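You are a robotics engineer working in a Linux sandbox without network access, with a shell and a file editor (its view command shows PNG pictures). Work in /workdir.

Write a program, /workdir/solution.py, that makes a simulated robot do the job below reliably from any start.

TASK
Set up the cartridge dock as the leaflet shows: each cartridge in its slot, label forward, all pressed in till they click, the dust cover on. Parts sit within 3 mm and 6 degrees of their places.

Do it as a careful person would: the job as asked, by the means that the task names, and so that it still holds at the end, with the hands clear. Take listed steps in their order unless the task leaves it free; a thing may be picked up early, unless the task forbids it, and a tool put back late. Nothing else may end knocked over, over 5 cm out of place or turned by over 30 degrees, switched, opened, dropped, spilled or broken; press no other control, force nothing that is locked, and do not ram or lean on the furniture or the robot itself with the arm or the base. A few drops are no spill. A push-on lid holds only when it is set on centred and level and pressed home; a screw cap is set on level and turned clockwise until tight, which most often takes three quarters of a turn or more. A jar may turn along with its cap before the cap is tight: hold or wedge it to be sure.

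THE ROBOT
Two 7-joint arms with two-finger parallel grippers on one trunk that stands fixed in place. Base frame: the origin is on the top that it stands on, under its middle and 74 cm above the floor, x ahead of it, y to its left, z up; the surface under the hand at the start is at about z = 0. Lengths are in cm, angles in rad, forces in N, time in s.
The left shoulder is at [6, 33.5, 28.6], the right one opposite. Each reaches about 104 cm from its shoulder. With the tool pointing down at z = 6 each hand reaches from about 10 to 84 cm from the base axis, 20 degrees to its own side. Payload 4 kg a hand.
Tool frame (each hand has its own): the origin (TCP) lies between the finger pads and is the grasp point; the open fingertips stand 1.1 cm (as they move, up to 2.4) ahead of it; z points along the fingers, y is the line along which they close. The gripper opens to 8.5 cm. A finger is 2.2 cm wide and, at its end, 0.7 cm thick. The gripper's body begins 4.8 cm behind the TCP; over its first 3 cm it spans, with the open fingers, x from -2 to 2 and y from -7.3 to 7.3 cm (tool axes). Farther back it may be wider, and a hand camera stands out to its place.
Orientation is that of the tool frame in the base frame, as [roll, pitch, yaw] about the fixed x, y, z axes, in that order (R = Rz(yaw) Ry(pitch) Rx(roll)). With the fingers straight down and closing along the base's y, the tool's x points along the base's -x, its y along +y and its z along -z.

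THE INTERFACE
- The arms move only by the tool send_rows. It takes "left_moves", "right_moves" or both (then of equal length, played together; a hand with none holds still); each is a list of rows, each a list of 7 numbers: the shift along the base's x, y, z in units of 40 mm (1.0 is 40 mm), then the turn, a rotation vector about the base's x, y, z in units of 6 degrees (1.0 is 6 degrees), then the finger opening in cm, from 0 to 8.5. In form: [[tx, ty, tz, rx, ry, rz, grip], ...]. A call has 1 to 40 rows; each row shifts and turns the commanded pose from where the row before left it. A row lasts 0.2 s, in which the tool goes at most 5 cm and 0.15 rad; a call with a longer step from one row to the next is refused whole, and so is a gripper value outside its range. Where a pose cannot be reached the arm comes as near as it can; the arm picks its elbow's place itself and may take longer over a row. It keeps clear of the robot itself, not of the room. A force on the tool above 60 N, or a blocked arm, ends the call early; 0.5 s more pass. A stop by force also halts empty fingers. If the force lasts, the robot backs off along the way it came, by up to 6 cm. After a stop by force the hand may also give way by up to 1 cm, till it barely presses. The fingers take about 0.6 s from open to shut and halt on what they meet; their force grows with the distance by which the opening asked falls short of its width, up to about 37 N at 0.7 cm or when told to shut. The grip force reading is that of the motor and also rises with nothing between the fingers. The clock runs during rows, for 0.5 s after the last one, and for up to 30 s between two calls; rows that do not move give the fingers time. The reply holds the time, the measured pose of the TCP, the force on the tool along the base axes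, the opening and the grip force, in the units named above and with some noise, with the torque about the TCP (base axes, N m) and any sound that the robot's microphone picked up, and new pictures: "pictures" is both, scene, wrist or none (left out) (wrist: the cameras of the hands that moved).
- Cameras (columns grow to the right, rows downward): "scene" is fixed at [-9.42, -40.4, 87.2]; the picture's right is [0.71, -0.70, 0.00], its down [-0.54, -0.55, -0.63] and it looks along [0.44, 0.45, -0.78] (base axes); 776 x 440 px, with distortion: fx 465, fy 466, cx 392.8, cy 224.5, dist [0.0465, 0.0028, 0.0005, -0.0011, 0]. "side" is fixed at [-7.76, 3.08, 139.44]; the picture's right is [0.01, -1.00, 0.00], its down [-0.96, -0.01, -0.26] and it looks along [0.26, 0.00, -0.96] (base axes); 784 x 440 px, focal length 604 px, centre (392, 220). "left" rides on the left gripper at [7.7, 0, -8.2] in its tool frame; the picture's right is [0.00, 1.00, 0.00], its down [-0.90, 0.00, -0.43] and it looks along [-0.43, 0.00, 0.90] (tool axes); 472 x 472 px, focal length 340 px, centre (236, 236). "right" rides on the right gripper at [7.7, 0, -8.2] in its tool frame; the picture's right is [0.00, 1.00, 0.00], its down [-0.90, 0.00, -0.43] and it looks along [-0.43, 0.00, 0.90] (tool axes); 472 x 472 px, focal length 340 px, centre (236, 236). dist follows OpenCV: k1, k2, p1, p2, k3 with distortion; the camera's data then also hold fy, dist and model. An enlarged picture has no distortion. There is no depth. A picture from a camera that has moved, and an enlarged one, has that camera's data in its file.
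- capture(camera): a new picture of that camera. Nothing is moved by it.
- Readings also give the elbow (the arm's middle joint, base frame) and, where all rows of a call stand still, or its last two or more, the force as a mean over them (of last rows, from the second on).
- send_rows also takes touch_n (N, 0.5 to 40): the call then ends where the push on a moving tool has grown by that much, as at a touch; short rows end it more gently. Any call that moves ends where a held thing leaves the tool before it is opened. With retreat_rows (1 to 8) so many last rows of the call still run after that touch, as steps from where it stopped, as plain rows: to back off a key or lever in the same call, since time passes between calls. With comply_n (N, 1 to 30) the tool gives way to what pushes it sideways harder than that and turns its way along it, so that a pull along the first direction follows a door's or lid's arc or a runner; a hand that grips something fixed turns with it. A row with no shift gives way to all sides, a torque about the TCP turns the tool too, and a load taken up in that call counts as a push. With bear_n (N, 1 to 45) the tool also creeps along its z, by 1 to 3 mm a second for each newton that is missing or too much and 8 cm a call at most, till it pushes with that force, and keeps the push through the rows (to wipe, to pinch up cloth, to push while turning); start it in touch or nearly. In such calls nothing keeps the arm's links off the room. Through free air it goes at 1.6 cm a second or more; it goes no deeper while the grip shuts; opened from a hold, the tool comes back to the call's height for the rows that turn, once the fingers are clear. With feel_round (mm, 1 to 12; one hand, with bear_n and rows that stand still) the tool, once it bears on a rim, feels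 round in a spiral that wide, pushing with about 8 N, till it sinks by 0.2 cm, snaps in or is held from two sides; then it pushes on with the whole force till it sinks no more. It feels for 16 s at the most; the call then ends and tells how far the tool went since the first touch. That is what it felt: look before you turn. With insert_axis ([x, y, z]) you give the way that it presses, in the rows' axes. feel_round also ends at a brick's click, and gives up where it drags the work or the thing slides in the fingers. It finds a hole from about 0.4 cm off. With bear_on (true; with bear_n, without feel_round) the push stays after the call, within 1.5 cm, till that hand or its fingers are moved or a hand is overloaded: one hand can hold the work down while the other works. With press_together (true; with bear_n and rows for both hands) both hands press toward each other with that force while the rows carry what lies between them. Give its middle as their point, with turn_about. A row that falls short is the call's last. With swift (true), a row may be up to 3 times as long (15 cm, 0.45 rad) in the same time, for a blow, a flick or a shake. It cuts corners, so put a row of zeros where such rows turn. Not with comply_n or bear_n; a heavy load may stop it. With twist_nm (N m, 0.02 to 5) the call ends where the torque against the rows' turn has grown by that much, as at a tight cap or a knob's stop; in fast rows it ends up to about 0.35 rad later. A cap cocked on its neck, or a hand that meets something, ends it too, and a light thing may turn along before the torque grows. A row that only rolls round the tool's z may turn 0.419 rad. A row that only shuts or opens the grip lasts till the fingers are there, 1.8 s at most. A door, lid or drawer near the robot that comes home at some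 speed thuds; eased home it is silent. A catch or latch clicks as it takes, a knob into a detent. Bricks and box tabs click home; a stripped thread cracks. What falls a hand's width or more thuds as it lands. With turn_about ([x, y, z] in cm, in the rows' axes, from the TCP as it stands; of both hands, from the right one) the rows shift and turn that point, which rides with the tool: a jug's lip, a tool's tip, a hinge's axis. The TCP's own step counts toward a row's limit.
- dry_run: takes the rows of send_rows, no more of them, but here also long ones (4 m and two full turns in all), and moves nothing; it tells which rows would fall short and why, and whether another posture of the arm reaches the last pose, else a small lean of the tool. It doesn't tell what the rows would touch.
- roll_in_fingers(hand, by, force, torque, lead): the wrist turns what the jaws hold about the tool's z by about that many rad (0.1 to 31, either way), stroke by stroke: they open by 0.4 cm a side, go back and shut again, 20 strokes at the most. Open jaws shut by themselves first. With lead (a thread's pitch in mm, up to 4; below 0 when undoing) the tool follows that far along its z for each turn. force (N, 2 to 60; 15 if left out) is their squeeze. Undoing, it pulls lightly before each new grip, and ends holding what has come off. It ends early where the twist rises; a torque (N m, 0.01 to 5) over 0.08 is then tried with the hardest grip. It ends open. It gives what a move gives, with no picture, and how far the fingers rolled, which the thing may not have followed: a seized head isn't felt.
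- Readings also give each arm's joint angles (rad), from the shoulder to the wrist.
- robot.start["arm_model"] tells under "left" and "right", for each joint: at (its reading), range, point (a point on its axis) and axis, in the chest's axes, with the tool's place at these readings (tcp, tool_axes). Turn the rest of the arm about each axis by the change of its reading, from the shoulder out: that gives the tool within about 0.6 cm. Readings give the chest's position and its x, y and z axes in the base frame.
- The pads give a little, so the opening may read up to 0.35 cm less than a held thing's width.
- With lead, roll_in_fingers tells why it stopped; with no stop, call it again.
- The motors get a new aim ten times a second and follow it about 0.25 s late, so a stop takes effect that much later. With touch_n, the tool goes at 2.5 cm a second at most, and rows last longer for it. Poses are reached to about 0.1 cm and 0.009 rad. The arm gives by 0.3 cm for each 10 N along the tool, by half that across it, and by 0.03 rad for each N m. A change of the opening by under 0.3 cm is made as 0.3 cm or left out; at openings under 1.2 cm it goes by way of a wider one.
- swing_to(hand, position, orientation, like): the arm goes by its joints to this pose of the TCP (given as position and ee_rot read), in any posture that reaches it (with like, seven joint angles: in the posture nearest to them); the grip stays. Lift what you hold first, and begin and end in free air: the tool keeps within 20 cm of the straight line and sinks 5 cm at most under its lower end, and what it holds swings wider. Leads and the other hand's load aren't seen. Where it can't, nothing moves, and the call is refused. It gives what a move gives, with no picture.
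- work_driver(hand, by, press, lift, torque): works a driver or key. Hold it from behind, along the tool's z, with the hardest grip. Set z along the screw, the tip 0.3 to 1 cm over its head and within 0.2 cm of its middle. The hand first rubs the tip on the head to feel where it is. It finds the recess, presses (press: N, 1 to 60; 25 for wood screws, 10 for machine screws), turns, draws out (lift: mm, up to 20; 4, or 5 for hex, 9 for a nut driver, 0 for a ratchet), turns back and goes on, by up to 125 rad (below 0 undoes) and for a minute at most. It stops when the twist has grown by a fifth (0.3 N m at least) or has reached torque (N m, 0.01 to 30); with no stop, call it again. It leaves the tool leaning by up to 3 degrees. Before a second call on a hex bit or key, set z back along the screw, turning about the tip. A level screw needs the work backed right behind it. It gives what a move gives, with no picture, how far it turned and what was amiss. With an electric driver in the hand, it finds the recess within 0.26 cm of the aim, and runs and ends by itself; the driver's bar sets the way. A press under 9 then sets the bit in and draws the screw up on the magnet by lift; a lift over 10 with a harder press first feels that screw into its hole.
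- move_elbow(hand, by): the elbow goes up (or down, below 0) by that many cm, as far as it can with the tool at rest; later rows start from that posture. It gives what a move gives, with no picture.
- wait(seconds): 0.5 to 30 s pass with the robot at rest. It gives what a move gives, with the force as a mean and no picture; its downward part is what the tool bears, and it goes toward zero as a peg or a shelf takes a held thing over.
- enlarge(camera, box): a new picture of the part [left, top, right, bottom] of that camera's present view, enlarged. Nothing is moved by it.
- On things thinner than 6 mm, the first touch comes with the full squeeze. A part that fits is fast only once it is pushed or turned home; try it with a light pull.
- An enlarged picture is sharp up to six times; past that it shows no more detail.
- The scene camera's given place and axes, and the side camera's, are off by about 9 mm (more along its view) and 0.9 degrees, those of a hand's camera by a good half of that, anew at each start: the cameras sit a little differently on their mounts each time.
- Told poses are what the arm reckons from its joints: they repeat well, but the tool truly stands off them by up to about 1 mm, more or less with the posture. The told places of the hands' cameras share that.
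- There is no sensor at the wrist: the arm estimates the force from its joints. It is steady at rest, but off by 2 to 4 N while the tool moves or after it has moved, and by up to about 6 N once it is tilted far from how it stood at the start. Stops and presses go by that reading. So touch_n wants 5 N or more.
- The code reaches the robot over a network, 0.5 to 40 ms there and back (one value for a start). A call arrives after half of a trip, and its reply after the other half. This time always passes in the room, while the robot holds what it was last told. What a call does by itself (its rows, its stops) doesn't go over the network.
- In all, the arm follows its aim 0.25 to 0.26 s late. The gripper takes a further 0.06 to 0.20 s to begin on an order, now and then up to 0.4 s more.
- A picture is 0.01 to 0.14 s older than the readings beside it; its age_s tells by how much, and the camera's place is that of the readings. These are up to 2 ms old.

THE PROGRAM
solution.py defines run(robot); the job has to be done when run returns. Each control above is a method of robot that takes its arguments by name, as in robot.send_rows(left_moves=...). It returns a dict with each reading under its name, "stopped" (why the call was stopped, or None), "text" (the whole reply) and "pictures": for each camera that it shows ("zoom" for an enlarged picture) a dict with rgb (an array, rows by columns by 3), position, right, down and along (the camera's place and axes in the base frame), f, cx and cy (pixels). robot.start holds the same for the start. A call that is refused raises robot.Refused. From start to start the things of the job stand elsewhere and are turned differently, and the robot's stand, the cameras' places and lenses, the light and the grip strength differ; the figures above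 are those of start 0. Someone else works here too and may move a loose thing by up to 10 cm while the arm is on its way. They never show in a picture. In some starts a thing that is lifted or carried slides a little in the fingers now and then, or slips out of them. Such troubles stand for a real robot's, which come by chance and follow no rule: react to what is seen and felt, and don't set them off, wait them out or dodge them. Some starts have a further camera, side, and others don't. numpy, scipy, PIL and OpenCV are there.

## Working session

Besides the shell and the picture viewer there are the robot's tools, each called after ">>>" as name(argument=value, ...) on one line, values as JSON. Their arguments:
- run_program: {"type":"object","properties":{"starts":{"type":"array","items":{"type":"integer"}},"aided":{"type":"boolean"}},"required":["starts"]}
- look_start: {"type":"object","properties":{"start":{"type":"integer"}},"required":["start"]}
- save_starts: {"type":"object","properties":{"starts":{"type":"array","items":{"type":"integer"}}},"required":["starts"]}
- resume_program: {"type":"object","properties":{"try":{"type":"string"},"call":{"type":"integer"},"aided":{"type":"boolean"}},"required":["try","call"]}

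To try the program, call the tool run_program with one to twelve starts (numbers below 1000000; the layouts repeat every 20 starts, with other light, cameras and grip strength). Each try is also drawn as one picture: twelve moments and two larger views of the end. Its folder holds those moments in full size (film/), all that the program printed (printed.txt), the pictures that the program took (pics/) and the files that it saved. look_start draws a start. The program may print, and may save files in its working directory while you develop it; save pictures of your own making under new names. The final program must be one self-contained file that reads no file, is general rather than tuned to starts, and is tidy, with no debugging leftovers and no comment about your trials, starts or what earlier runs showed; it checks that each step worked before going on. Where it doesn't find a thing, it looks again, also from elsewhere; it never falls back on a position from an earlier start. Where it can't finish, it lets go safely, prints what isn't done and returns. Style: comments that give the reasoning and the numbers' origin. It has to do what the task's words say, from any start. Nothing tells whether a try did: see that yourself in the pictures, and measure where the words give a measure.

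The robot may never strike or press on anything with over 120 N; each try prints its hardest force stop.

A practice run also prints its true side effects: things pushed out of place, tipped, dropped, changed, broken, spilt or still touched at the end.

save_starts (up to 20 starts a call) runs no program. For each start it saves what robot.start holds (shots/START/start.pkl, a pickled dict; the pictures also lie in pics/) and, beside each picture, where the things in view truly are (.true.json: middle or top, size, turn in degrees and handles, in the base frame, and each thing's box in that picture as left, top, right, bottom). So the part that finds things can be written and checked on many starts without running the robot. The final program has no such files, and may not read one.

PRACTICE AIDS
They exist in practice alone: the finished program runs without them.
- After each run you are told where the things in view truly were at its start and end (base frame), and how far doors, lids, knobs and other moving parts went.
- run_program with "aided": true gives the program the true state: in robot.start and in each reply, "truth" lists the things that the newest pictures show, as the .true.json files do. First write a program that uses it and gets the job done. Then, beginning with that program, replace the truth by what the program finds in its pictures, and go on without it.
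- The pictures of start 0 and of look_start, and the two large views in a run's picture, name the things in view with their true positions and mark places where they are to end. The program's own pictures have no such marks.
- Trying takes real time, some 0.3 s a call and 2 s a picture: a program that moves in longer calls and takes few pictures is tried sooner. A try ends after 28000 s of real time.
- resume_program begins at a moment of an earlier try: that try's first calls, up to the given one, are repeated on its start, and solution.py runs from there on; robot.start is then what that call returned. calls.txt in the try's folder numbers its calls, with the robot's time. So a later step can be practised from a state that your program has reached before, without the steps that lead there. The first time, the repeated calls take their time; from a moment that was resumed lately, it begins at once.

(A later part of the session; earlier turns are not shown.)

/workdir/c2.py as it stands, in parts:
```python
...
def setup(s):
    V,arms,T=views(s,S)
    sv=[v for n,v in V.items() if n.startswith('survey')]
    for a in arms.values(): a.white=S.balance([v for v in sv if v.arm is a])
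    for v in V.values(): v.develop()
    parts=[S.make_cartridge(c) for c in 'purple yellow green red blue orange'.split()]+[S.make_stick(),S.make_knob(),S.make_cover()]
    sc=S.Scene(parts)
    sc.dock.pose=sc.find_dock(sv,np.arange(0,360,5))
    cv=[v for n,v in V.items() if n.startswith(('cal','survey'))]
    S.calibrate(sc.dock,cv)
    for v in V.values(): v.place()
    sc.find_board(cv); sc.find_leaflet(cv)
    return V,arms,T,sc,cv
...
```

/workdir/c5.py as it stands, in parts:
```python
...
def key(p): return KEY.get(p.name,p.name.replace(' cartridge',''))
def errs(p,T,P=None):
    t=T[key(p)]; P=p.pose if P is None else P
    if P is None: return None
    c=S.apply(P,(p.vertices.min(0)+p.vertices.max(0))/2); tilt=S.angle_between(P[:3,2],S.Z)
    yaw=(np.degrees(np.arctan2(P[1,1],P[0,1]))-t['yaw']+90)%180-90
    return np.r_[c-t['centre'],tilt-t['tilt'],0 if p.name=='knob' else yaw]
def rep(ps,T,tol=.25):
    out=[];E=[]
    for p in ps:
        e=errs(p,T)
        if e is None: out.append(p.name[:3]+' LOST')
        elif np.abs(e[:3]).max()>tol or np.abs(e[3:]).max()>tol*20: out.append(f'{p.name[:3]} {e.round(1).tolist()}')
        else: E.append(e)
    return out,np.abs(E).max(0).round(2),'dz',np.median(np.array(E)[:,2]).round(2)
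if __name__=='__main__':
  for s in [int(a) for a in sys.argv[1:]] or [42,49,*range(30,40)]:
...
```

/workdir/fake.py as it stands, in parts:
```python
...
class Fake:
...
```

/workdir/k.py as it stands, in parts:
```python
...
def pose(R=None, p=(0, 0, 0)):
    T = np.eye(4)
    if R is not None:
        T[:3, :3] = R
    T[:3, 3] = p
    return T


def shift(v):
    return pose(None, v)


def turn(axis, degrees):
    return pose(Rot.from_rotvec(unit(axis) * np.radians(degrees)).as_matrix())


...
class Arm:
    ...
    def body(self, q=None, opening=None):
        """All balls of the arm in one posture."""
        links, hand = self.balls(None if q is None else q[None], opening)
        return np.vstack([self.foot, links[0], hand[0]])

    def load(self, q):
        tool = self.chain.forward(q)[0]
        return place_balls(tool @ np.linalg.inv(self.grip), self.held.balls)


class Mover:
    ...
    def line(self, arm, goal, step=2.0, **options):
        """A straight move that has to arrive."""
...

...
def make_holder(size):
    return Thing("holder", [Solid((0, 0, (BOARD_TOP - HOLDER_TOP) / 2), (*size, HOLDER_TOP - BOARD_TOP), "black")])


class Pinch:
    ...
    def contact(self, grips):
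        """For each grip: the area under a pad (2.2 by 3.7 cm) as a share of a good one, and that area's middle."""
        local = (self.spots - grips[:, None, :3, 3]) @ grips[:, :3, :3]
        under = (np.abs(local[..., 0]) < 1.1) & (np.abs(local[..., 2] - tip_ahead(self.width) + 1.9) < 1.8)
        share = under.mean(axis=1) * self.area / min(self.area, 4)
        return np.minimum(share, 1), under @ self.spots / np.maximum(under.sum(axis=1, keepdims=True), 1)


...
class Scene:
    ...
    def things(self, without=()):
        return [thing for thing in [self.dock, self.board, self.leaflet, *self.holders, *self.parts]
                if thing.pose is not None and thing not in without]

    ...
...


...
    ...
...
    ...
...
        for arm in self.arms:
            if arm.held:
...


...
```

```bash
        (gain,), (seen,) = evidence(thing, thing.pose[None], views, self.blockers(thing, thing.pose))
        return seen > 0.6 * np.sort(thing.body.size)[:2].prod() and gain < -0.8 * seen

    def turn_right(self, part, T, views, blockers):
        """Of the poses that give the same outline, the one that the plug, label or hole speaks for."""
        poses = T @ part.twins
        gain, seen = evidence(part, poses, views, blockers)
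        # Where the pictures leave it open, the part is taken to stand upright, and turned as in the dock.
        score = gain + seen.max() * (0.004 * poses[:, 2, 2] + 0.002 * poses[:, :3, 0] @ self.dock.pose[:3, 0])
        return poses[(score - 99 * (part.lowest(poses) < -1.5)).argmax()]

    def rate(self, part, T, views, blockers):
        """How well a pose explains the views; 0 if the part is not plainly there."""
        (gain,), (seen,) = evidence(part, T[None], views, blockers)
        share, count = support(part, T, views, blockers)
        return (gain + seen / 2) * share if share > 0.45 and count > 15 and gain > 0 and part.lowest(T) > -0.7 else 0

    def examine(self, part, centre, views):
        """The best pose for a part near this centre, and its rating."""
        blockers = self.blockers(part, shift(centre))
        nearest = sorted(views, key=lambda view: view.depth(centre))[:4]
        # A rough match of the colours comes first: the attitudes in turn with the place.
        for step in (0.7, 0.35):
            poses = (shift(centre) @ ATTITUDES[:, None] @ part.twins).reshape(-1, 4, 4)
            gain = evidence(part, poses, nearest)[0] + 3 * poses[:, 2, 2] - 99 * (part.lowest(poses) < -1.5)
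            poses = poses[np.argsort(-gain)]
            level = np.abs(poses[:, 2, :3]).max(axis=1) > 0.99
            poses = np.vstack([unlike(part, poses[level], 3), unlike(part, poses[~level], 3)])
            poses = np.array([shift(d) for d in itertools.product((-step, 0, step), repeat=3)]) @ poses[:, None]
            gain = evidence(part, poses.reshape(-1, 4, 4), nearest)[0].reshape(len(poses), -1)
            poses = poses[np.arange(len(poses)), gain.argmax(axis=1)]
            centre = poses[gain.max(axis=1).argmax(), :3, 3]
        poses = [fit(part, T, views, (0.8,), blockers, free=(0, 1, 2)) for T in poses]
        if part.pose is not None and np.linalg.norm(part.pose[:3, 3] - centre) < 2:
            poses.append(part.pose)
        best, rating = None, 0
        for T in poses:
            T = self.turn_right(part, fit(part, T, views, (0.8, 0.6, 0.5, 0.4), blockers), views, blockers)
            T = fit(part, T, views, (0.3, 0.2, 0.2), blockers)
            if (new := self.rate(part, T, views, blockers)) > rating:
                best, rating = T, new
        return best, rating

    def search(self, part, views):
        """Looks for a part all over these views. Gives the likely places if it was not found."""
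        black = part.body.tone == "black"
        known = [thing for thing in self.things((part, self.board)) if black or thing in self.parts]
        centres = list(blobs(views, [unexplained(view, known) for view in views], part, 4 if black else 2))
        # The leaflet shows the parts as well.
        drawn = self.leaflet.boxes() if self.leaflet.pose is not None else []
        centres = [centre for centre in centres if gap_to_boxes(np.append(centre, 0.4)[None], drawn) > 0]
        if part.pose is not None:
            centres.sort(key=lambda centre: np.linalg.norm(centre - part.pose[:3, 3]) > 2.5)
            if not self.missing(part, views):
                centres = [centre for centre in centres if np.linalg.norm(centre - part.pose[:3, 3]) < 2.5][:1]
                centres.append(part.pose[:3, 3])
        for centre in centres:
            showing = [view for view in views if view.sees(centre + corners((0, 0, 0), 2)).mean() > 0.3]
            T, rating = self.examine(part, centre, showing) if len(showing) > 1 else (None, 0)
            if rating and gap_to_boxes(np.append(T[:3, 3], 0.2)[None], drawn) > 0:
                part.pose, part.views = T, showing
                return []
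        if part.pose is not None and self.missing(part, views):
            part.pose, part.hint = None, part.pose[:3, 3]
        return centres

    def review(self, views, target=None):
        """Brings the loose parts up to date, all of them or those round a target. Gives places for the unfound."""
        places = {}
        for black in (False, True):
            for part in self.loose():
                if (part.body.tone == "black") == black and (
                        target is None or part.pose is None or np.linalg.norm(part.pose[:3, 3] - target) < 11
                        or self.missing(part, views)):
                    places[part] = self.search(part, views)
            if not black:
                self.find_holders(views)
        return places
'''
open(p,'w').write(s)
p='src/50_views.py'; s=open(p).read()
s=s.replace('''self.blank(self.clear, rim.reshape(-1, 3))''','''self.paint(self.clear, rim.reshape(-1, 3), 0)''').replace('def blank(self, mask, points):','def paint(self, mask, points, value):').replace('astype(np.int32)), 0)','astype(np.int32)), value)')
open(p,'w').write(s)

p='src/40_arms.py'; s=open(p).read()
s=s.replace('''        self.aim = self.tool
        self.opening = 8.5
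''','''        self.opening = 8.5
''')
s=s.replace('''        self.grip = None            # the tool's pose in that part's frame
''','''        self.pinch = None           # the faces by which it is held
        self.grip = None            # the tool's pose in that part's frame
        self.way_out = None         # the pose to back out to while the hand is among things
''')
s=s.replace('''        self.chain.tool, self.tool, self.aim = (shift(change) @ T for T in (self.chain.tool, self.tool, self.aim))
''','''        self.chain.tool, self.tool = shift(change) @ self.chain.tool, shift(change) @ self.tool
''')
s=s.replace('''        self.offset = np.zeros(3)   # from the tool's told place to its true one
        self.read(start)
''','''        self.offset = np.zeros(3)   # from the tool's told place to its true one
''').replace('''        self.other = None

    def read''','''        self.other = None
        self.read(start)

    def read''')
s=s.replace('''float(value("finger_gap"))
''','''float(value("finger_gap"))
        if self.held:
            self.held.pose = self.tool @ np.linalg.inv(self.grip)
''')
s=s.replace('''class Arm:''','''class Refusal(Setback):
    """The robot refused a call, and nothing has moved."""


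class Arm:''').replace('raise Setback(f"{control} was refused','raise Refusal(f"{control} was refused')
s=s.replace('self.obstacles()','self.obstacles(arm)')
s=s.replace('''        for a, b in zip(stops, stops[1:]):
            self.swing_leg(arm, a, b)

    def swing_leg''','''        for a, b in zip(stops, stops[1:]):
            self.swing_leg(arm, a, b)

    def swing_leg''')
a=s.index('    def swing_leg'); b=s.index('    def at_rest')
s=s[:a]+'''    def swing_leg(self, arm, a, b):
        if np.abs(b - a).max() < 0.004:
            return
        tools = arm.chain.forward(np.linspace(a, b, 9))[0]
        path = tools[:, :3, 3]
        # swing_to allows 20 cm of bulge and 5 cm of sag; well within that it goes straight by the joints.
        if (np.linalg.norm(path - np.linspace(path[0], path[-1], 9), axis=1).max() < 14
                and path[:, 2].min() > path[[0, -1], 2].min() - 3.5):
            try:
                reply = self.call("swing_to", hand=arm.name, position=(path[-1] - arm.offset).tolist(), like=b.tolist(),
                                  orientation=Rot.from_matrix(tools[-1, :3, :3]).as_euler("xyz").tolist())
                return self.check_arrival(arm, tools[-1], reply)
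            except Refusal:     # it wants a wide berth round a load; short pieces of the way can go by rows
                if np.abs(b - a).max() < 0.2:
                    return self.line(arm, tools[-1])
        self.swing_leg(arm, a, (a + b) / 2)
        self.swing_leg(arm, (a + b) / 2, b)

'''+s[b:]
a=s.index('    def rows(')
s=s[:a]+'''    def rows(self, arm, goal=None, opening=None, step=2.0, still=0, **options):
        """A straight move at step cm a row, then some still rows; gives the robot's reply."""
        goal = arm.tool if goal is None else goal
        arm.opening = arm.opening if opening is None else float(np.clip(opening, 0, 8.5))
        way = goal[:3, 3] - arm.tool[:3, 3]
        spin = np.degrees(Rot.from_matrix(goal[:3, :3] @ arm.tool[:3, :3].T).as_rotvec())
        count = int(min(np.ceil(max(np.linalg.norm(way) / step, np.linalg.norm(spin) / 5) - 1e-3), 40 - still))
        # A row counts shifts in units of 4 cm and turns in units of 6 degrees.
        moves = [[*(way / count / 4).tolist(), *(spin / count / 6).tolist(), arm.opening] for _ in range(count)]
        moves += [[0, 0, 0, 0, 0, 0, arm.opening]] * max(still, 1 - count)
        return self.call("send_rows", **{f"{arm.name}_moves": moves}, **options)

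    def line(self, arm, goal, step=2.0, **options):
        """A straight move that has to arrive."""
        self.check_arrival(arm, goal, self.rows(arm, goal, step=step, **options))

    @staticmethod
    def check_arrival(arm, goal, reply):
        distance, angle = apart(arm.tool, goal)
        if reply["stopped"] or distance > 0.7 or angle > 4:
            raise Setback(f"the {arm.name} hand fell {distance:.1f} cm short ({reply['stopped']})")

    def fingers(self, arm, opening):
        if abs(opening - arm.opening) > 0.01:
            self.rows(arm, opening=opening, still=2)
'''
open(p,'w').write(s)
E
cat > src/70_looks.py <<'E'


# ----------------------------------------------------------------------------- looking
# The line of gaze in the tool frame. It runs 14 degrees above the camera's axis, through the middle of
# that part of the picture which the fingers leave free.
GAZE = shift((7.7, 0, -8.2)) @ turn(Y, -11.5) @ turn(Z, 90)
COMPASS = np.pad(circle(8), ((0, 0), (0, 1)))
# Places to look at for the left hand (x, y, lean along x); the right hand takes them mirrored. From 38 cm a
# picture covers 50 by 33 cm, so each spot shows in three of them, from different sides.
SURVEY = ((33, 41, 0.25), (30, 28, -0.2), (31, 15, 0.2), (30, 3, -0.2))
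OUTSKIRTS = ((48, 48, 0.4), (30, 52, 0), (18, 46, -0.3), (16, 20, -0.5), (16, 6, -0.3), (46, 8, 0.5), (50, 30, 0.4))
# Till the table has been seen, the hands keep over the height of the tallest loose thing and off the far
# edge, where the leaflet stands. After that, a swing still keeps over whatever may lie about unseen.
UNSEEN = [block((8, 66), (-60, 60), (0, 8)), (shift((57, 0, 13.3)) @ turn(Y, 27), (1, 120, 30))]
CLUTTER = block((8, 66), (-60, 60), (0, 5.5))


class Looker(Mover):
    """Takes pictures with the hand cameras and keeps the scene up to date."""

    def __init__(self, robot):
        super().__init__(robot, self.tall_things)
        self.scene = Scene()

    def tall_things(self, arm):
        if self.scene.board.pose is None:
            return [TABLE, *UNSEEN]
        tall = [(T, size) for T, size in self.scene.boxes((arm.held,)) if T[2, 3] + np.abs(T[2, :3]) @ size / 2 > 5.5]
        return [TABLE, CLUTTER, *tall, *(UNSEEN[1:] if self.scene.leaflet.pose is None else ())]

    def snap(self, arm):
        self.call("wait", seconds=0.5)      # a picture is older than its readings, so the arm has to be still
        return View(self.call("capture", camera=arm.name)["pictures"][arm.name], arm)

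    def viewpoints(self, arm, target, alongs, distance, rights):
        """The postures from which the camera has a free sight of the target: (cost, posture, along, right)."""
        found = []
        for along in unit(alongs):
            eye, short = target - distance * along, target - 3.5 * along
            if hidden(eye, short[None], self.scene.boxes((arm.held,)))[0]:
                continue
            sight = np.array(string_of_balls(eye + 5 * along, short, 1.5, 8))
            for right in rights:
                option = self.posture(arm, frame(np.cross(along, right), along, eye) @ np.linalg.inv(GAZE))
                if option and gap_to_balls(sight, np.vstack([arm.balls(option[0][None])[0][0], arm.foot, MAST])) > 0:
                    found.append((option[1], option[0], along, right))
        return sorted(found, key=lambda option: option[0])

    def look(self, arm, options):
        """Takes a picture from the first of these viewpoints that can be reached: (view, along, right) or None."""
        for _, q, along, right in options[:3]:
            if self.route(arm, q):
                self.swing(arm, q)
                if not arm.held:
                    self.fingers(arm, 8.5)
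                return self.snap(arm), along, right
        return None

    def survey(self, places):
        views = []
        for arm in self.arms:
            self.rest(arm.other)
            for x, y, lean in places:
                target = np.array([x, y * arm.side, 0])
                options = (self.viewpoints(arm, target, [lean * X - Z], 38, (X, -X))
                           or self.viewpoints(arm, target, 0.3 * COMPASS - Z, 34, COMPASS[::2]))
                if seen := self.look(arm, options):
                    views.append(seen[0])
        return views

    def inspect(self, target, distance):
        """Three pictures of a place, from directions 30 degrees or more apart."""
        views, used = [], []
        arms = sorted(self.arms, key=lambda arm: (arm.held is not None, -arm.side * target[1]))
        # Near the robot's feet and the leaflet, the usual lean of 24 degrees may be out of reach.
        for arm, leans, rights in [(arm, *choice) for arm in arms
                                   for choice in (((0.45,), COMPASS[::2]), ((0.15, 0.45, 0.9), COMPASS[1::2]))]:
            while len(views) < 3:
                self.rest(arm.other)
                alongs = [lean * way - Z for lean in leans for way in COMPASS]
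                alongs = [along for along in alongs if all(angle_between(along, old) > 30 for old in used)]
                seen = alongs and self.look(arm, self.viewpoints(arm, target, alongs, distance, rights))
                if not seen:
                    break
                views.append(seen[0])
                used.append(seen[1])
        return views

    def get_bearings(self):
        """Surveys the table, calibrates both cameras on the dock and finds the things."""
        views = self.survey(SURVEY)
        for arm in self.arms:
            own = [view for view in views if view.arm is arm]
            if not own:
                raise Setback(f"the {arm.name} camera had no view of the table")
            arm.white = balance(own)
        for view in views:
            view.develop()
        dock = self.scene.find_dock(views)
        if dock is None:
            views += self.survey(OUTSKIRTS)
            dock = self.scene.find_dock(views)
        if dock is None:
            raise Setback("the dock was not found")
        # A picture from above, one from aslant and one turned half round tell the camera's errors from the dock's place.
        for arm in self.arms[::-1]:
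            self.rest(arm.other)
            rights = (X, -X)
            for along in (-Z, 0.5 * X - Z, -Z):
                if seen := self.look(arm, self.viewpoints(arm, dock[:3, 3], [along], 20, (Y, -Y) if along[0] else rights)):
                    views.append(seen[0])
                    rights = rights if along[0] else (-seen[2],)
        self.scene.dock.pose = dock
        calibrate(self.scene.dock, views)
        if support(self.scene.dock, self.scene.dock.pose, views)[0] < 0.5:
            raise Setback("the pictures of the dock do not agree")
        self.scene.find_board(views)
        self.scene.find_leaflet(views)
        for part, places in self.scene.review(views).items():
            part.hint = places[0] if places else dock[:3, 3]

    def locate(self, part):
        """Measures a part from close by; if it is not where it was, looks round there and then everywhere."""
        visited, surveys = [], [SURVEY, OUTSKIRTS]
        places = [] if part.hint is None else [part.hint]
        for _ in range(9):
            places = [place for place in places if all(np.linalg.norm((place - old)[:2]) > 3 for old in visited)]
            close = part.pose is not None or bool(visited)
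            if part.pose is not None or places:
                target = part.pose[:3, 3] if part.pose is not None else places.pop(0)
                views = self.inspect(target, 23 if close else 32)
                visited.append(target if close else np.full(3, 999.0))
            elif surveys:
                target, views = None, self.survey(surveys.pop(0))
            else:
                break
            places = self.scene.review(views, target).get(part, [])[:2] + places if views else places
            if part.pose is not None and target is not None and close:
                if part.views[0] not in views:      # neither found nor plainly gone
                    part.pose = None
                elif np.linalg.norm(part.pose[:3, 3] - target) < 6:
                    return
        part.pose = part.hint = None
        raise Setback(f"the {part.name} was not found")

    def refind_dock(self):
        for views in (lambda: self.inspect(self.scene.dock.pose[:3, 3], 36), lambda: self.survey(SURVEY)):
            views = views()
            if self.scene.follow_dock(views):
                return
            T = self.scene.find_dock(views)
            if T is not None and self.scene.follow_dock(views, T, (1.5, 1.0, 0.6, 0.4, 0.2, 0.15)):
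                return
        raise Setback("the dock was not found again")

    def confirm(self, part, view):
        """Checks that a part and its neighbours are still where they were, and sharpens its pose."""
        blockers = self.scene.blockers(part, part.pose)
        alone = fit(part, part.pose, [view], (0.5, 0.3, 0.2), blockers, free=(0, 1, 5))
        moved = [other for other in self.scene.loose() if other.pose is not None
                 and apart(other.pose, part.pose)[0] < 15 and self.scene.missing(other, [view])]
        share, count = support(part, alone, [view], blockers)
        if moved or apart(alone, part.pose)[0] > 0.45 or (share < 0.3 and count > 25):
            raise Setback(f"the {(moved or [part])[0].name} is not where it was")
        part.views = part.views[-4:] + [view]
        part.pose = fit(part, part.pose, part.views, (0.3, 0.2, 0.15), blockers)

    def check_grip(self, arm, view):
        """Measures how the part sits in the hand. The pads leave it free to slide and to turn between them."""
        part, axes = arm.held, arm.tool[:3, :3]
        blockers = self.scene.blockers(part, part.pose)
        slides = np.array([arm.tool @ shift((x, 0, z)) @ turn(Y, angle) for x in np.arange(-1.5, 1.6, 0.5)
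                           for z in np.arange(-1, 2.6, 0.5) for angle in range(-40, 41, 10)]) @ np.linalg.inv(arm.grip)
        guesses = part.pose, slides[evidence(part, slides, [view], blockers)[0].argmax()]
        poses = [fit(part, T, [view], (0.5, 0.3, 0.2, 0.15), blockers, (0, 2, 4), axes) for T in guesses]
        ratings = [self.scene.rate(part, T, [view], blockers) for T in poses]
        if max(ratings):
            part.pose = poses[ratings[1] > 1.25 * ratings[0]]
            arm.grip = np.linalg.solve(part.pose, arm.tool)
        part.views = [view]
E
cat > src/80_plans.py <<'E'


# ----------------------------------------------------------------------------- choosing grips
# Costs are in the unit of Mover.effort: about one for each radian that the arm has to swing.
STANDOFF = 8.0      # straight ways in and out are this long; that clears the seated cartridges
PLAY = 1.2          # the fingers open this much wider than a part; half of it where there is no more room
HANDOVER, SET_DOWN = 3.0, 12.0      # what these detours cost


def backed(T, distance):
    """The tool pose T, drawn back along its fingers."""
    return T @ shift(-distance * Z)


def hand_sweep(tools, width, play):
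    """The hand's balls on its way in to each of these poses, and closed there."""
    stages = [(width + play, back) for back in (0, 1.5, 4, STANDOFF)] + [(width, 0)]
    return np.concatenate([place_balls(backed(tools, back), hand_balls(round(opening, 1))) for opening, back in stages], axis=-2)


def hand_gap(tools, width, play, boxes):
    """The least gap between that sweep and the boxes; the fingertips alone rule most poses out."""
    gap = gap_to_boxes(place_balls(tools, hand_balls(round(width + play, 1))[[0, 5, FINGER_BALLS, FINGER_BALLS + 5]]), boxes)
    gap[gap > 0] = gap_to_boxes(hand_sweep(tools[gap > 0], width, play), boxes)
    return gap


def tilt_of(tools):
    return np.degrees(np.arccos(np.clip(-tools[..., 2, 2], -1, 1)))


class Planner(Looker):
    """Chooses by which grips, and with which arms, a part gets from where it is to where it belongs."""

    def resting(self, arm):
        return arm.body(self.rest_posture(arm), 8.5)

    def seating_cost(self, part, pinch, grips, goal):
        """What it costs to press the part home by each of these grips; endless where the hand has no room."""
        goal = self.scene.dock.pose @ goal
        tools, (share, middle) = goal @ grips, pinch.contact(grips)
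        cost = tilt_of(tools) / 7.5 + 3 * (1 - share) + 2 * np.linalg.norm(middle[:, :2], axis=1)
        fair = (tilt_of(tools) < 50) & (share > 0.25)
        boxes = self.scene.near(goal[:3, 3], 16, (part,)) + part.boxes(goal)[1:]
        gap = hand_gap(tools[fair], pinch.width, PLAY, boxes)
        cost[fair] += np.where(gap > 0.15, 5 * np.maximum(0.5 - gap, 0), np.inf)
        cost[~fair] = np.inf
        return cost

    def plan_seating(self, arm, part, pinch, grip, start=None):
        """The best way to the dock with this grip: (cost, goal, posture over the goal) or None."""
        plans = []
        for goal in part.goals:
            cost = self.seating_cost(part, pinch, grip[None], goal)[0]
            tool = self.scene.dock.pose @ goal @ grip
            way = np.isfinite(cost) and self.reach_in(arm, tool, STANDOFF * Z, pinch.width, self.resting(arm.other), start)
            if way:
                plans.append((cost + 0.4 * way[2], goal, way[0]))
        return min(plans, key=lambda plan: plan[0], default=None)

    def seating_grips(self, part):
        """The grips that are good for pressing the part home, the best first: (cost, pinch, grip)."""
        grips = []
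        for pinch in part.pinches:
            upright = pinch.grips[tilt_of(pinch.grips) < 35]
            costs = self.seating_cost(part, pinch, upright, part.goals[0])
            grips += [(cost, pinch, grip) for cost, grip in zip(costs, upright) if np.isfinite(cost)]
        return sorted(grips, key=lambda entry: entry[0])

    @staticmethod
    def second_grips(pinch, grip, wanted):
        """Those of the wanted grips that the other hand can take while this grip holds the part."""
        giver, found = hand_sweep(grip, pinch.width, PLAY), []
        count = len(hand_balls(0))
        holding = np.vstack([giver[:count], giver[-count:]])
        for cost, second, other in wanted:
            if len(found) >= 6 and cost > min(found)[0]:
                break
            if angle_between(grip[:3, 2], other[:3, 2]) > 70:
                taker = hand_sweep(other, second.width, PLAY)
                gap = min(gap_to_balls(taker[:count], holding), 9)
                if gap > 0.25:
                    gap = min(gap_to_balls(taker, holding), gap_to_balls(giver, taker[-count:]))
                if gap > 0.25:
                    found.append((cost + 4 * max(0.8 - gap, 0), len(found), second, other))
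        return [(cost, second, other) for cost, _, second, other in sorted(found)]

    def pick_grips(self, part, without):
        """The grips for which there is room round the part, the best first: (cost, pinch, play, grip)."""
        ground = [TABLE, *self.scene.board.boxes(), *part.boxes()[1:]]
        around = self.scene.near(part.pose[:3, 3], 16, (part, self.scene.board, *without))
        found = []
        for pinch in part.pinches:
            grips = pinch.grips[tilt_of(part.pose @ pinch.grips) < 62]
            grips = grips[hand_gap(part.pose @ grips, pinch.width + 0.4 * (len(part.solids) > 1), PLAY, ground) > 0.17]
            share, middle = pinch.contact(grips)
            base = 4 * (1 - share) + 0.5 * np.linalg.norm(middle - part.middle, axis=1) + tilt_of(part.pose @ grips) / 30
            for play in (PLAY, PLAY / 2):
                gap = hand_gap(part.pose @ grips, pinch.width, play, around)
                cost = base + 5 * np.maximum(0.6 - gap, 0) + 1.5 * (play < PLAY)
                # After a setback the choice is shaken up, so that the same grip is not tried over and over.
                cost += self.random.uniform(0, 0.5 * part.setbacks, len(cost))
                found += [(cost[i], pinch, play, grips[i]) for i in np.flatnonzero(gap > 0.1)]
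        return sorted(found, key=lambda entry: entry[0])

    def plan_pick(self, part, without=(), aside=False):
        """The best way to take a part, counting what follows: (cost, arm, pinch, play, grip, posture) or None."""
        wanted, plans, tried = [] if aside else self.seating_grips(part), [], {}
        for cost, pinch, play, grip in self.pick_grips(part, without):
            if plans and cost + 2 > min(plan[0] for plan in plans):
                break
            # Grips that differ only in where the pads lie are reached alike, so the best three will do.
            kind = (id(pinch), grip[:3, :3].round(2).tobytes())
            ways = tried.setdefault(kind, [0, {}])
            ways[0] += 1
            if ways[0] > 3:
                continue
            tool = part.pose @ grip
            for arm in self.arms:
                if arm not in ways[1]:
                    ways[1][arm] = self.reach_in(arm, tool, -STANDOFF * tool[:3, 2], pinch.width + play, self.resting(arm.other))
            if not any(ways[1].values()):
                continue
            second = self.second_grips(pinch, grip, wanted)
            detour = 0 if aside else HANDOVER + 1 + second[0][0] if second else SET_DOWN
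            for arm, way in ways[1].items():
                if way:
                    direct = None if aside else self.plan_seating(arm, part, pinch, grip, way[0])
                    plans.append((cost + 0.5 * way[2] + min(detour, direct[0] if direct else np.inf), arm, pinch, play, grip))
        return min(plans, key=lambda plan: plan[0], default=None)

    def free_places(self, part, xs, ys):
        """Places on the board or the bare table, with the room round each, the roomiest first."""
        places = np.array([(x, y, 0) for x in xs for y in ys], float)
        off = np.array([self.scene.off_board(place) for place in places])
        places[:, 2] = np.where(off < 0, BOARD_TOP, 0)
        room = gap_to_boxes(np.pad(places + Z, ((0, 0), (0, 1)))[:, None], self.scene.boxes((part, self.scene.board)) + ROOM)
        room = np.minimum(room, np.abs(off) + 1)
        return [(places[i], room[i]) for i in np.argsort(-room)]

    def plan_handover(self, giver):
        """Where and how the hands meet: (cost, pinch, grip, the giver's posture) or None."""
        part, taker, plans = giver.held, giver.other, []
        # They meet low and beside the dock, so that a part that slips out falls on to open ground.
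        places = [place + 15 * Z for place, _ in self.free_places(part, (32, 38), range(-20, 21, 4))[:1]]
        places.append(np.array([35, 0, 21]))
        seconds = self.second_grips(giver.pinch, giver.grip, self.seating_grips(part))
        for (cost, pinch, grip), place in itertools.product(seconds[:6], places):
            onward = self.plan_seating(taker, part, pinch, grip, self.rest_posture(taker))
            if not onward or (plans and cost + place[2] / 3 > min(plan[0] for plan in plans) - 4):
                continue
            # The hands slant down towards each other, each from its own side.
            a, b = giver.grip[:3, 2], grip[:3, 2]
            opposed = angle_between(a, b) > 150
            between = frame(a - b, grip[:3, 0] if opposed else -a - b)
            for yaw, lean in itertools.product((0, -30, 30, -60, 60), range(0, 360, 45) if opposed else (0, -30, 30)):
                T = shift(place) @ turn(Z, yaw + 90 + 90 * giver.side) @ turn(Y, lean) @ np.linalg.inv(between)
                giving, taking = T @ giver.grip, T @ grip
                if min(hand_gap(np.array([giving, taking]), 4, 0, self.obstacles(giver))) < 1.5:
                    continue
                first = self.reach_in(giver, giving, -STANDOFF * giving[:3, 2], giver.gap, self.resting(taker))
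                second = first and self.reach_in(taker, taking, -STANDOFF * taking[:3, 2], pinch.width + PLAY,
                                                 self.behind_fingers(giver, first[1]), self.rest_posture(taker))
                if second:
                    swings = first[2] + second[2] + np.abs(second[1] - onward[2]).max()
                    plans.append((cost + place[2] / 3 + 0.5 * swings, pinch, grip, first[1]))
        return min(plans, key=lambda plan: plan[0], default=None)

    @staticmethod
    def behind_fingers(arm, q):
        """The arm without its fingers, for checks where second_grips has seen to those."""
        links, hand = arm.balls(q[None])
        return np.vstack([arm.foot, links[0], hand[0, 2 * FINGER_BALLS:]])

    def plan_set_down(self, arm, away_from=None):
        """A free place and a steady attitude for the held part: (its pose, the posture over it) or None."""
        part = arm.held
        size = np.linalg.norm(part.vertices[:, :2], axis=1).max()
        places = [place for place, room in self.free_places(part, range(20, 50, 3), range(-48, 49, 3))
                  if room > size + 1.5 and (away_from is None or np.linalg.norm(place - away_from) > size + 12)]
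        places = sorted(places[:40], key=lambda place: np.linalg.norm(place - arm.tool[:3, 3]))[:12:3]
        # The lower its middle, the steadier it lies; upright is worth 1.5 cm, since that may spare a handover.
        faces = [np.eye(4), turn(X, 180), turn(X, 90), turn(X, -90), turn(Y, 90), turn(Y, -90)]
        faces.sort(key=lambda face: (face[2, :3] @ part.middle - part.lowest(face)) - 1.5 * face[2, 2])
        for face, place in itertools.product(faces, places):
            poses = np.array([shift(place - part.lowest(face) * Z) @ turn(Z, yaw) @ face for yaw in range(0, 360, 30)])
            boxes = [TABLE, *self.scene.near(place, 20, (part,))]
            poses = poses[(hand_gap(poses @ arm.grip, arm.pinch.width, PLAY, boxes) > 0.05) & (tilt_of(poses @ arm.grip) < 80)]
            ways = [(T, self.reach_in(arm, T @ arm.grip, STANDOFF * Z, arm.gap, self.resting(arm.other))) for T in poses]
            if ways := [(way[2], T, way[0]) for T, way in ways if way]:
                return min(ways, key=lambda way: way[0])[1:]
        return None
E
cat > src/90_work.py <<'E'


# ----------------------------------------------------------------------------- doing the job
TOUCH = 8       # N; the force reading is off by up to 4 N while the tool moves
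PRESS = 25      # N; the latches take at less, and the fingers hold more
TRIES = 12      # setbacks allowed for each part


class Worker(Planner):
    """Brings the parts home one by one. Each step is chosen from the present state, so any step can be redone."""

    def hold(self, arm, part, pinch, grip):
        if part.arm:
            part.arm.held = None
        part.arm, arm.held, arm.pinch, arm.grip = arm, part, pinch, grip

    def let_go(self, arm):
        """Opens the fingers and backs out along them."""
        if arm.held:
            arm.held.arm, arm.held = None, None
        arm.way_out = backed(arm.tool, STANDOFF)
        self.fingers(arm, arm.pinch.width + PLAY)
        self.back_out(arm)

    def back_out(self, arm):
        if arm.way_out is not None:
            goal, arm.way_out = arm.way_out, None
            self.rows(arm, goal, step=1.5)

    def take(self, arm, part, pinch, play, grip, other=None):
        """Goes in to a part, on the table or in the other hand, and closes the fingers on it."""
        tool = part.pose @ grip
        way = self.reach_in(arm, tool, -STANDOFF * tool[:3, 2], pinch.width + play, other, margin=0.5)
        if not way:
            raise Setback(f"the {arm.name} hand cannot reach the {part.name}")
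        self.swing(arm, way[0])
        self.fingers(arm, pinch.width + play)
        arm.way_out = arm.tool
        self.confirm(part, self.snap(arm))
        self.line(arm, backed(part.pose @ grip, 3.5), step=1.0, touch_n=TOUCH)
        self.confirm(part, self.snap(arm))
        tool = part.pose @ grip
        # The table's height is known better than the part's, so the fingertips are kept off it.
        lift = 0.2 - gap_to_boxes(place_balls(tool, hand_balls(round(pinch.width, 1))), [TABLE, *self.scene.board.boxes()])
        tool = shift(max(lift, 0) * Z) @ tool
        self.line(arm, backed(tool, 3))
        self.line(arm, tool, step=0.5, touch_n=TOUCH)
        grip = np.linalg.solve(part.pose, tool)
        self.rows(arm, opening=0, still=3)
        if abs(arm.gap - pinch.width) > 0.35:
            gap = arm.gap
            self.fingers(arm, pinch.width + play)
            raise Setback(f"the fingers closed to {gap:.1f} cm instead of {pinch.width:.1f} cm")
        self.hold(arm, part, pinch, grip)

    def pick(self, part, plan):
        _, arm, pinch, play, grip = plan
        self.rest(arm.other)
        self.take(arm, part, pinch, play, grip)
        arm.way_out = shift(STANDOFF * Z) @ arm.tool
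        for goal in part.goals:
            # What already stands in its place is pressed again, not pulled: it may be latched after all.
            off = np.linalg.solve(self.scene.dock.pose @ goal, part.pose)
            if np.linalg.norm(off[:2, 3]) < 0.5 and off[2, 3] < part.travel + 0.3 and apart(off, np.eye(4))[1] < 12:
                return self.press(arm, goal)
        if self.rows(arm, shift(2.5 * Z) @ arm.tool, step=0.5, touch_n=2 * TOUCH)["stopped"]:
            self.let_go(arm)
            raise Setback(f"the {part.name} did not come up")
        self.line(arm, arm.way_out, step=1.5)
        arm.way_out = None
        self.check_grip(arm, self.snap(arm))

    def fetch(self, part):
        """Picks a part up, or else the loose neighbour that is in the fingers' way, and sets that aside."""
        self.locate(part)
        for other in self.scene.loose():
            if other.pose is None and other.hint is not None:
                with contextlib.suppress(Setback):
                    self.locate(other)
        if part.pose is None:
            return
        plan = self.plan_pick(part)
        if plan:
            return self.pick(part, plan)
        others = [other for other in self.scene.loose() if other is not part and other.pose is not None]
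        for other in sorted(others, key=lambda other: gap_to_boxes(np.append(part.pose[:3, 3], 0)[None], other.boxes()))[:3]:
            if self.plan_pick(part, without=(other,)):
                self.locate(other)
                if plan := self.plan_pick(other, aside=True):
                    self.pick(other, plan)
                    return self.set_down(other.arm, part.hint if part.pose is None else part.pose[:3, 3])
        raise Setback(f"there is no room for the fingers round the {part.name}")

    def hand_over(self, giver, plan):
        (_, pinch, grip, q), part, taker = plan, giver.held, giver.other
        self.rest(taker)
        self.swing(giver, q)
        self.check_grip(giver, self.snap(giver))
        self.take(taker, part, pinch, PLAY, grip, self.behind_fingers(giver, giver.q))
        taker.way_out = None
        self.let_go(giver)
        self.rest(giver)
        self.check_grip(taker, self.snap(taker))

    def set_down(self, arm, away_from=None):
        plan = self.plan_set_down(arm, away_from)
        if not plan:
            raise Setback(f"there is no place to set the {arm.held.name} down")
        self.rest(arm.other)
        self.swing(arm, plan[1])
        self.check_grip(arm, self.snap(arm))
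        arm.way_out, tool = arm.tool, plan[0] @ arm.grip
        self.line(arm, shift(3 * Z) @ tool, step=1.0, touch_n=TOUCH)
        self.rows(arm, shift(-0.1 * Z) @ tool, step=0.3, touch_n=6)
        self.let_go(arm)

    def insert(self, arm, plan):
        (_, goal, q), part = plan, arm.held
        self.rest(arm.other)
        self.swing(arm, q)
        view = self.snap(arm)
        self.check_grip(arm, view)
        planned = self.scene.dock.pose
        if not self.scene.follow_dock([view]):
            self.refind_dock()
            if apart(planned, self.scene.dock.pose)[0] > 0.5:
                return
            self.rest(arm.other)
            self.swing(arm, q)
            self.check_grip(arm, self.snap(arm))
        if not np.isfinite(self.seating_cost(part, arm.pinch, arm.grip[None], goal)[0]):
            return
        arm.way_out = shift(STANDOFF * Z) @ self.scene.dock.pose @ goal @ arm.grip
        self.line(arm, arm.way_out)
        self.line(arm, shift((part.travel + 1.5) * Z) @ self.scene.dock.pose @ goal @ arm.grip, step=1.0, touch_n=TOUCH)
        self.check_grip(arm, self.snap(arm))
        self.line(arm, shift((part.travel + 0.3) * Z) @ self.scene.dock.pose @ goal @ arm.grip, step=0.4, touch_n=TOUCH)
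        self.press(arm, goal)

    def press(self, arm, goal):
        """Feels for the opening, presses the part home, and lets go only if it went home."""
        part = arm.held
        reply = self.rows(arm, still=2, bear_n=PRESS, feel_round=min(4 + 2 * part.misses, 8), insert_axis=[0, 0, -1])
        clicked = any(line.startswith("heard") and ("snap" in line or "click" in line) for line in reply["text"].splitlines())
        proud = (part.pose - self.scene.dock.pose @ goal)[2, 3]
        if arm.gap < arm.pinch.width - 0.4 or not (clicked or (proud < 0.2 and (part.misses or not part.clicks))):
            part.misses += 1
            raise Setback(f"the {part.name} did not go home: {proud:.1f} cm proud")
        part.seat = goal
        self.let_go(arm)
        self.scene.move_dock(self.scene.dock.pose)

    def check_dock(self):
        """Looks the dock over; a part that is not in its place counts as loose again. Tells if all are."""
        views = self.inspect(self.scene.dock.pose[:3, 3] + 3 * Z, 26)
        if not self.scene.follow_dock(views):
            self.refind_dock()
            views = self.inspect(self.scene.dock.pose[:3, 3] + 3 * Z, 26)
        seated = [part for part in self.scene.parts if part.seat is not None]
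        covered = self.scene.parts[-1] in seated
        for part in seated[-1:] if covered else seated:
            blockers = self.scene.blockers(part, part.pose)
            T = fit(part, part.pose, views, (0.6, 0.4, 0.3, 0.2, 0.15), blockers)
            if apart(T, part.pose)[0] > 0.3 or self.scene.missing(part, views):
                part.seat, part.pose = None, T
                raise Setback(f"the {part.name} is not in its place")

    def step(self, part):
        """Does the next thing that this part needs."""
        for arm in self.arms:
            if arm.held and arm.held is not part:
                return self.set_down(arm)
        arm = part.arm
        if arm is None:
            if part is self.scene.parts[-1]:
                self.check_dock()
            return self.fetch(part)
        # After every second miss the grip is suspect, and the part is taken afresh.
        if part.misses and part.misses % 2 == 0 and part.misses != part.retaken:
            part.retaken = part.misses
            return self.set_down(arm)
        direct = self.plan_seating(arm, part, arm.pinch, arm.grip)
        if not direct or direct[0] > HANDOVER + 3:
            if meeting := self.plan_handover(arm):
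                return self.hand_over(arm, meeting)
        return self.insert(arm, direct) if direct else self.set_down(arm)

    def recover(self):
        """Takes stock after a setback and brings both hands into free air."""
        self.call("wait", seconds=1.0)
        for arm in self.arms:
            if arm.held and arm.gap < arm.pinch.width - 0.4:
                part = arm.held
                part.hint, part.pose, part.arm, arm.held = part.pose[:3, 3] * [1, 1, 0] + 2 * Z, None, None, None
            self.back_out(arm)

    def attempt(self, action, *arguments):
        """Runs a step; tells whether it went through."""
        try:
            action(*arguments)
            return True
        except Setback as setback:
            print(f"Setback: {setback}.")
            with contextlib.suppress(Setback):
                self.recover()
            return False

    def work(self):
        if not any(self.attempt(self.get_bearings) for _ in range(3)):
            return
        for _ in range(150):
            part = next((part for part in self.scene.parts if part.seat is None), None)
            if part is None:
                if self.attempt(self.check_dock):
                    return
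            elif not self.attempt(self.step, part):
                part.setbacks += 1
                if part.setbacks > TRIES:
                    return

    def finish(self):
        """Leaves nothing in the hands and both hands clear."""
        for arm in self.arms:
            if arm.held:
                any(self.attempt(self.set_down, arm) or not arm.held for _ in range(2))
            self.attempt(self.rest, arm)


def run(robot):
    worker = Worker(robot)
    try:
        worker.work()
    finally:
        worker.finish()
    undone = [part.name for part in worker.scene.parts if part.seat is None]
    print("Not done: " + ", ".join(undone) + "." if undone else "The dock is set up.")
E
sed -i 's/^import functools/import contextlib\nimport functools/' src/00_head.py
sed -i 's/^        self.setbacks = 0$/        self.retaken = 0        # the count of misses when it was last taken afresh\n        self.setbacks = 0/' src/45_things.py
cat src/*.py > k.py && python -c "import k" && cat fake.py | head -50
```

```text
import numpy as np,dev,copy
from scipy.spatial.transform import Rotation as Rot
class Fake:
    class Refused(Exception): pass
    def __init__(s,n,S,verbose=True):
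        s.S=S; s.start=dev.load(n); s.o=dict(s.start); s.v=verbose; s.t=0
        s.ch={h:S.Chain(s.start['arm_model'][h],S.pose(np.array(s.start['chest axes']).T,s.start['chest position'])) for h in('left','right')}
    def setq(s,h,q):
        T=s.ch[h].forward(np.array(q)[None])[0][0]
        s.o=dict(s.o); s.o.update({h+'_joint angles':list(q),h+'_position':T[:3,3].tolist(),h+'_ee_rot':Rot.from_matrix(T[:3,:3]).as_euler('xyz').tolist(),'time_s':s.t,'stopped':None,'text':''}); return s.o
    def swing_to(s,hand,position,orientation,like):
        d=abs(np.array(like)-s.o[hand+'_joint angles']).max(); s.t+=.6+d*3
        if s.v: print('  swing',hand,np.round(position,1),np.round(like,2),round(d,2))
        return s.setq(hand,like)
    def send_rows(s,**k):
        for h in s.ch:
            if h+'_moves' in k:
                q=np.array(s.o[h+'_joint angles'])[None]; T=s.ch[h].forward(q)[0][0]
                for r in k[h+'_moves']:
                    T[:3,3]+=4*np.array(r[:3]); T[:3,:3]=Rot.from_rotvec(np.radians(6*np.array(r[3:6]))).as_matrix()@T[:3,:3]; q,ok=s.ch[h].refine(q,T); s.t+=.2
                s.t+=.5; s.setq(h,q[0]); s.o[h+'_finger_gap']=r[6]
        return s.o
    def wait(s,seconds): return s.o
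```

```bash
cd /workdir && sed -i 's/^    parts=\[S.make_cartridge.*$//; s/sc=S.Scene(parts)/sc=S.Scene()/; s/sc.find_dock(sv,np.arange(0,360,5))/sc.find_dock(sv)/' c2.py && cat > mkscenes.py <<'E'
from dev import *
import k as S,time,sys
from c2 import setup
from c5 import key,errs,rep
for s in map(int,sys.argv[1:]):
    V,arms,T,sc,cv=setup(s); t0=time.time(); sc.review(cv); a=rep(sc.parts,T,.4); t1=time.time()
    for p in sc.parts:
        vs=[v for k,v in V.items() if k.startswith('insp_'+key(p))]
        if vs: sc.review(vs,np.array(T[key(p)]['centre']))
    print(s,len(sc.holders),a[0],rep(sc.parts,T),round(t1-t0),round(time.time()-t1),flush=True)
    for p in sc.parts:
        e=errs(p,T); t=T[key(p)]
        if e is None or np.abs(e[:3]).max()>.4:
            p.pose=S.shift(t['centre'])@S.turn(S.Z,t['yaw']+90)@S.turn(S.Y,-t['tilt'])@S.shift(-p.middle)
    pickle.dump(dict(poses={t.name:t.pose for t in sc.things() if t.name!='holder'},holders=[(h.body.size[:2],h.pose) for h in sc.holders]),open(f'tmp/scene{s%20}.pkl','wb'))
E
(python mkscenes.py 20 21 23 24 42 49 30 31 32 33 > tmp/a.txt 2>&1 & python mkscenes.py 25 26 27 28 34 35 36 37 38 39 > tmp/b.txt 2>&1; wait); cat tmp/a.txt tmp/b.txt
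```

```text
20 6 [] ([], array([0.15, 0.11, 0.23, 4.03, 1.23]), 'dz', np.float64(0.11)) 6 0
21 7 ['kno [26.3, 68.1, 5.5, 62.4, 0.0]'] (['kno [26.3, 68.1, 5.5, 62.4, 0.0]'], array([0.11, 0.12, 0.13, 1.45, 0.57]), 'dz', np.float64(-0.04)) 7 0
23 6 ['ora LOST'] (['ora LOST'], array([0.1, 0.1, 0.2, 2.1, 0.9]), 'dz', np.float64(-0.05)) 6 0
24 6 [] ([], array([0.11, 0.07, 0.21, 4.95, 1.72]), 'dz', np.float64(0.0)) 6 0
42 6 ['kno [-0.0, -0.1, -0.3, 37.7, 0.0]'] ([], array([0.08, 0.08, 0.15, 3.25, 0.45]), 'dz', np.float64(0.01)) 8 15
49 7 [] ([], array([0.07, 0.09, 0.16, 2.11, 0.43]), 'dz', np.float64(-0.02)) 8 9
30 7 [] ([], array([0.12, 0.11, 0.21, 1.69, 0.7 ]), 'dz', np.float64(0.03)) 9 11
31 7 [] ([], array([0.1 , 0.16, 0.13, 2.49, 0.66]), 'dz', np.float64(0.04)) 9 15
32 7 [] ([], array([0.07, 0.08, 0.12, 2.  , 0.78]), 'dz', np.float64(-0.01)) 9 13
33 7 [] (['gre [0.2, 0.1, 0.3, 0.5, -0.1]'], array([0.13, 0.2 , 0.16, 3.38, 1.64]), 'dz', np.float64(0.04)) 8 18
25 7 ['kno [29.5, 52.1, 5.5, 65.8, 0.0]', 'dus LOST'] (['kno [29.5, 52.1, 5.5, 65.8, 0.0]', 'dus LOST'], array([0.09, 0.08, 0.09, 2.29, 0.93]), 'dz', np.float64(-0.05)) 8 0
26 7 [] ([], array([0.15, 0.07, 0.18, 1.69, 1.31]), 'dz', np.float64(0.0)) 8 0
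27 6 ['ora LOST', 'kno [26.9, 66.0, 4.2, 44.6, 0.0]', 'dus LOST'] (['blu [-0.1, 0.1, -0.3, -1.2, 0.8]', 'ora LOST', 'kno [26.9, 66.0, 4.2, 44.6, 0.0]', 'dus LOST'], array([0.12, 0.06, 0.18, 2.69, 0.77]), 'dz', np.float64(-0.03)) 7 0
28 6 ['gre LOST'] (['gre LOST'], array([0.07, 0.07, 0.15, 2.24, 1.08]), 'dz', np.float64(-0.04)) 7 0
34 7 ['red LOST'] ([], array([0.05, 0.08, 0.18, 2.79, 0.86]), 'dz', np.float64(-0.02)) 7 11
35 7 [] ([], array([0.16, 0.08, 0.14, 3.82, 1.51]), 'dz', np.float64(0.0)) 9 13
36 7 ['kno [19.5, 54.7, 4.8, 95.7, 0.0]', 'dus LOST'] (['kno [19.4, 54.9, 4.0, 74.1, 0.0]', 'dus LOST'], array([0.09, 0.05, 0.05, 1.49, 0.75]), 'dz', np.float64(0.0)) 9 16
37 7 ['kno [24.7, 56.7, 5.6, 57.6, 0.0]', 'dus LOST'] (['kno [24.7, 56.7, 5.6, 57.6, 0.0]', 'dus [-0.0, 0.0, -0.3, 0.3, -0.5]'], array([0.04, 0.08, 0.08, 2.22, 0.36]), 'dz', np.float64(0.01)) 10 13
38 8 [] ([], array([0.12, 0.08, 0.11, 1.95, 0.68]), 'dz', np.float64(0.03)) 9 13
39 7 ['dus LOST'] ([], array([0.06, 0.1 , 0.21, 3.46, 0.87]), 'dz', np.float64(0.03)) 8 15
```

```bash
cd /workdir && cat > t4.py <<'E'
from dev import *
import k as S,time,sys
from fake import Fake
class F(Fake):
    def send_rows(s,**k):
        o=Fake.send_rows(s,**k)
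        for h in s.ch:
            if h+'_moves' in k and k[h+'_moves'][-1][6]==0: o[h+'_finger_gap']=s.width
        o['text']='heard: snap'; return o
class W(S.Worker):
    def snap(s,a): pass
    def confirm(s,*a): pass
    def check_grip(s,*a): pass
    def locate(s,p): pass
    def check_dock(s): pass
    def take(s,arm,part,pinch,play,grip,other=None):
        s.robot.width=pinch.width; sh,mid=pinch.contact(grip[None])
        s.log+=f" {arm.name[0]}:w{pinch.width:.1f} t{S.tilt_of(part.pose@grip):.0f} a{sh[0]:.1f}{' narrow' if play<1 else ''}"
        super().take(arm,part,pinch,play,grip,other)
    def press(s,arm,goal):
        s.line(arm,s.scene.dock.pose@goal@arm.grip); s.log+=f' ins t{S.tilt_of(arm.tool):.0f}'; super().press(arm,goal)
    def set_down(s,*a): s.log+=' SETDOWN'; super().set_down(*a)
    def fetch(s,p): s.log+='\n   '+p.name[:3]; super().fetch(p)
def make(s):
    r=F(s,S,False); w=W(r); d=pickle.load(open(f'tmp/scene{s}.pkl','rb')); sc=w.scene; w.log=''
    for t in [sc.dock,sc.board,sc.leaflet,*sc.parts]: t.pose=d['poses'].get(t.name)
    for size,T in d['holders']: h=S.make_holder(size); h.pose=T; sc.holders.append(h)
    sc.follow_dock=lambda *a:True; w.get_bearings=lambda:None; return w
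if __name__=='__main__':
  for s in map(int,sys.argv[1:]):
    w=make(s); t0=time.time(); w.work(); w.finish(); print(s,round(w.robot.t),'cpu',round(time.time()-t0),w.log.replace('\n   ',' |'),flush=True)
E
timeout 500 python t4.py 10
```

```text
10 391 cpu 61  |pur l:w4.2 t17 a0.5 r:w1.6 t47 a1.0 ins t0 |yel l:w5.6 t1 a0.6 r:w1.6 t52 a0.8 ins t15 |gre r:w4.2 t15 a0.5 l:w1.6 t37 a1.0 ins t0 |red l:w4.2 t14 a0.8 r:w1.6 t52 a1.0 ins t0 |blu l:w5.6 t47 a0.4 r:w1.6 t57 a0.8 ins t15 |ora r:w4.2 t1 a0.5 l:w1.6 t52 a1.0 ins t0 |lin l:w0.9 t1 a0.9 ins t0 |kno l:w2.8 t16 a0.6 ins t15 |dus l:w1.4 t0 a0.7 ins t0
```

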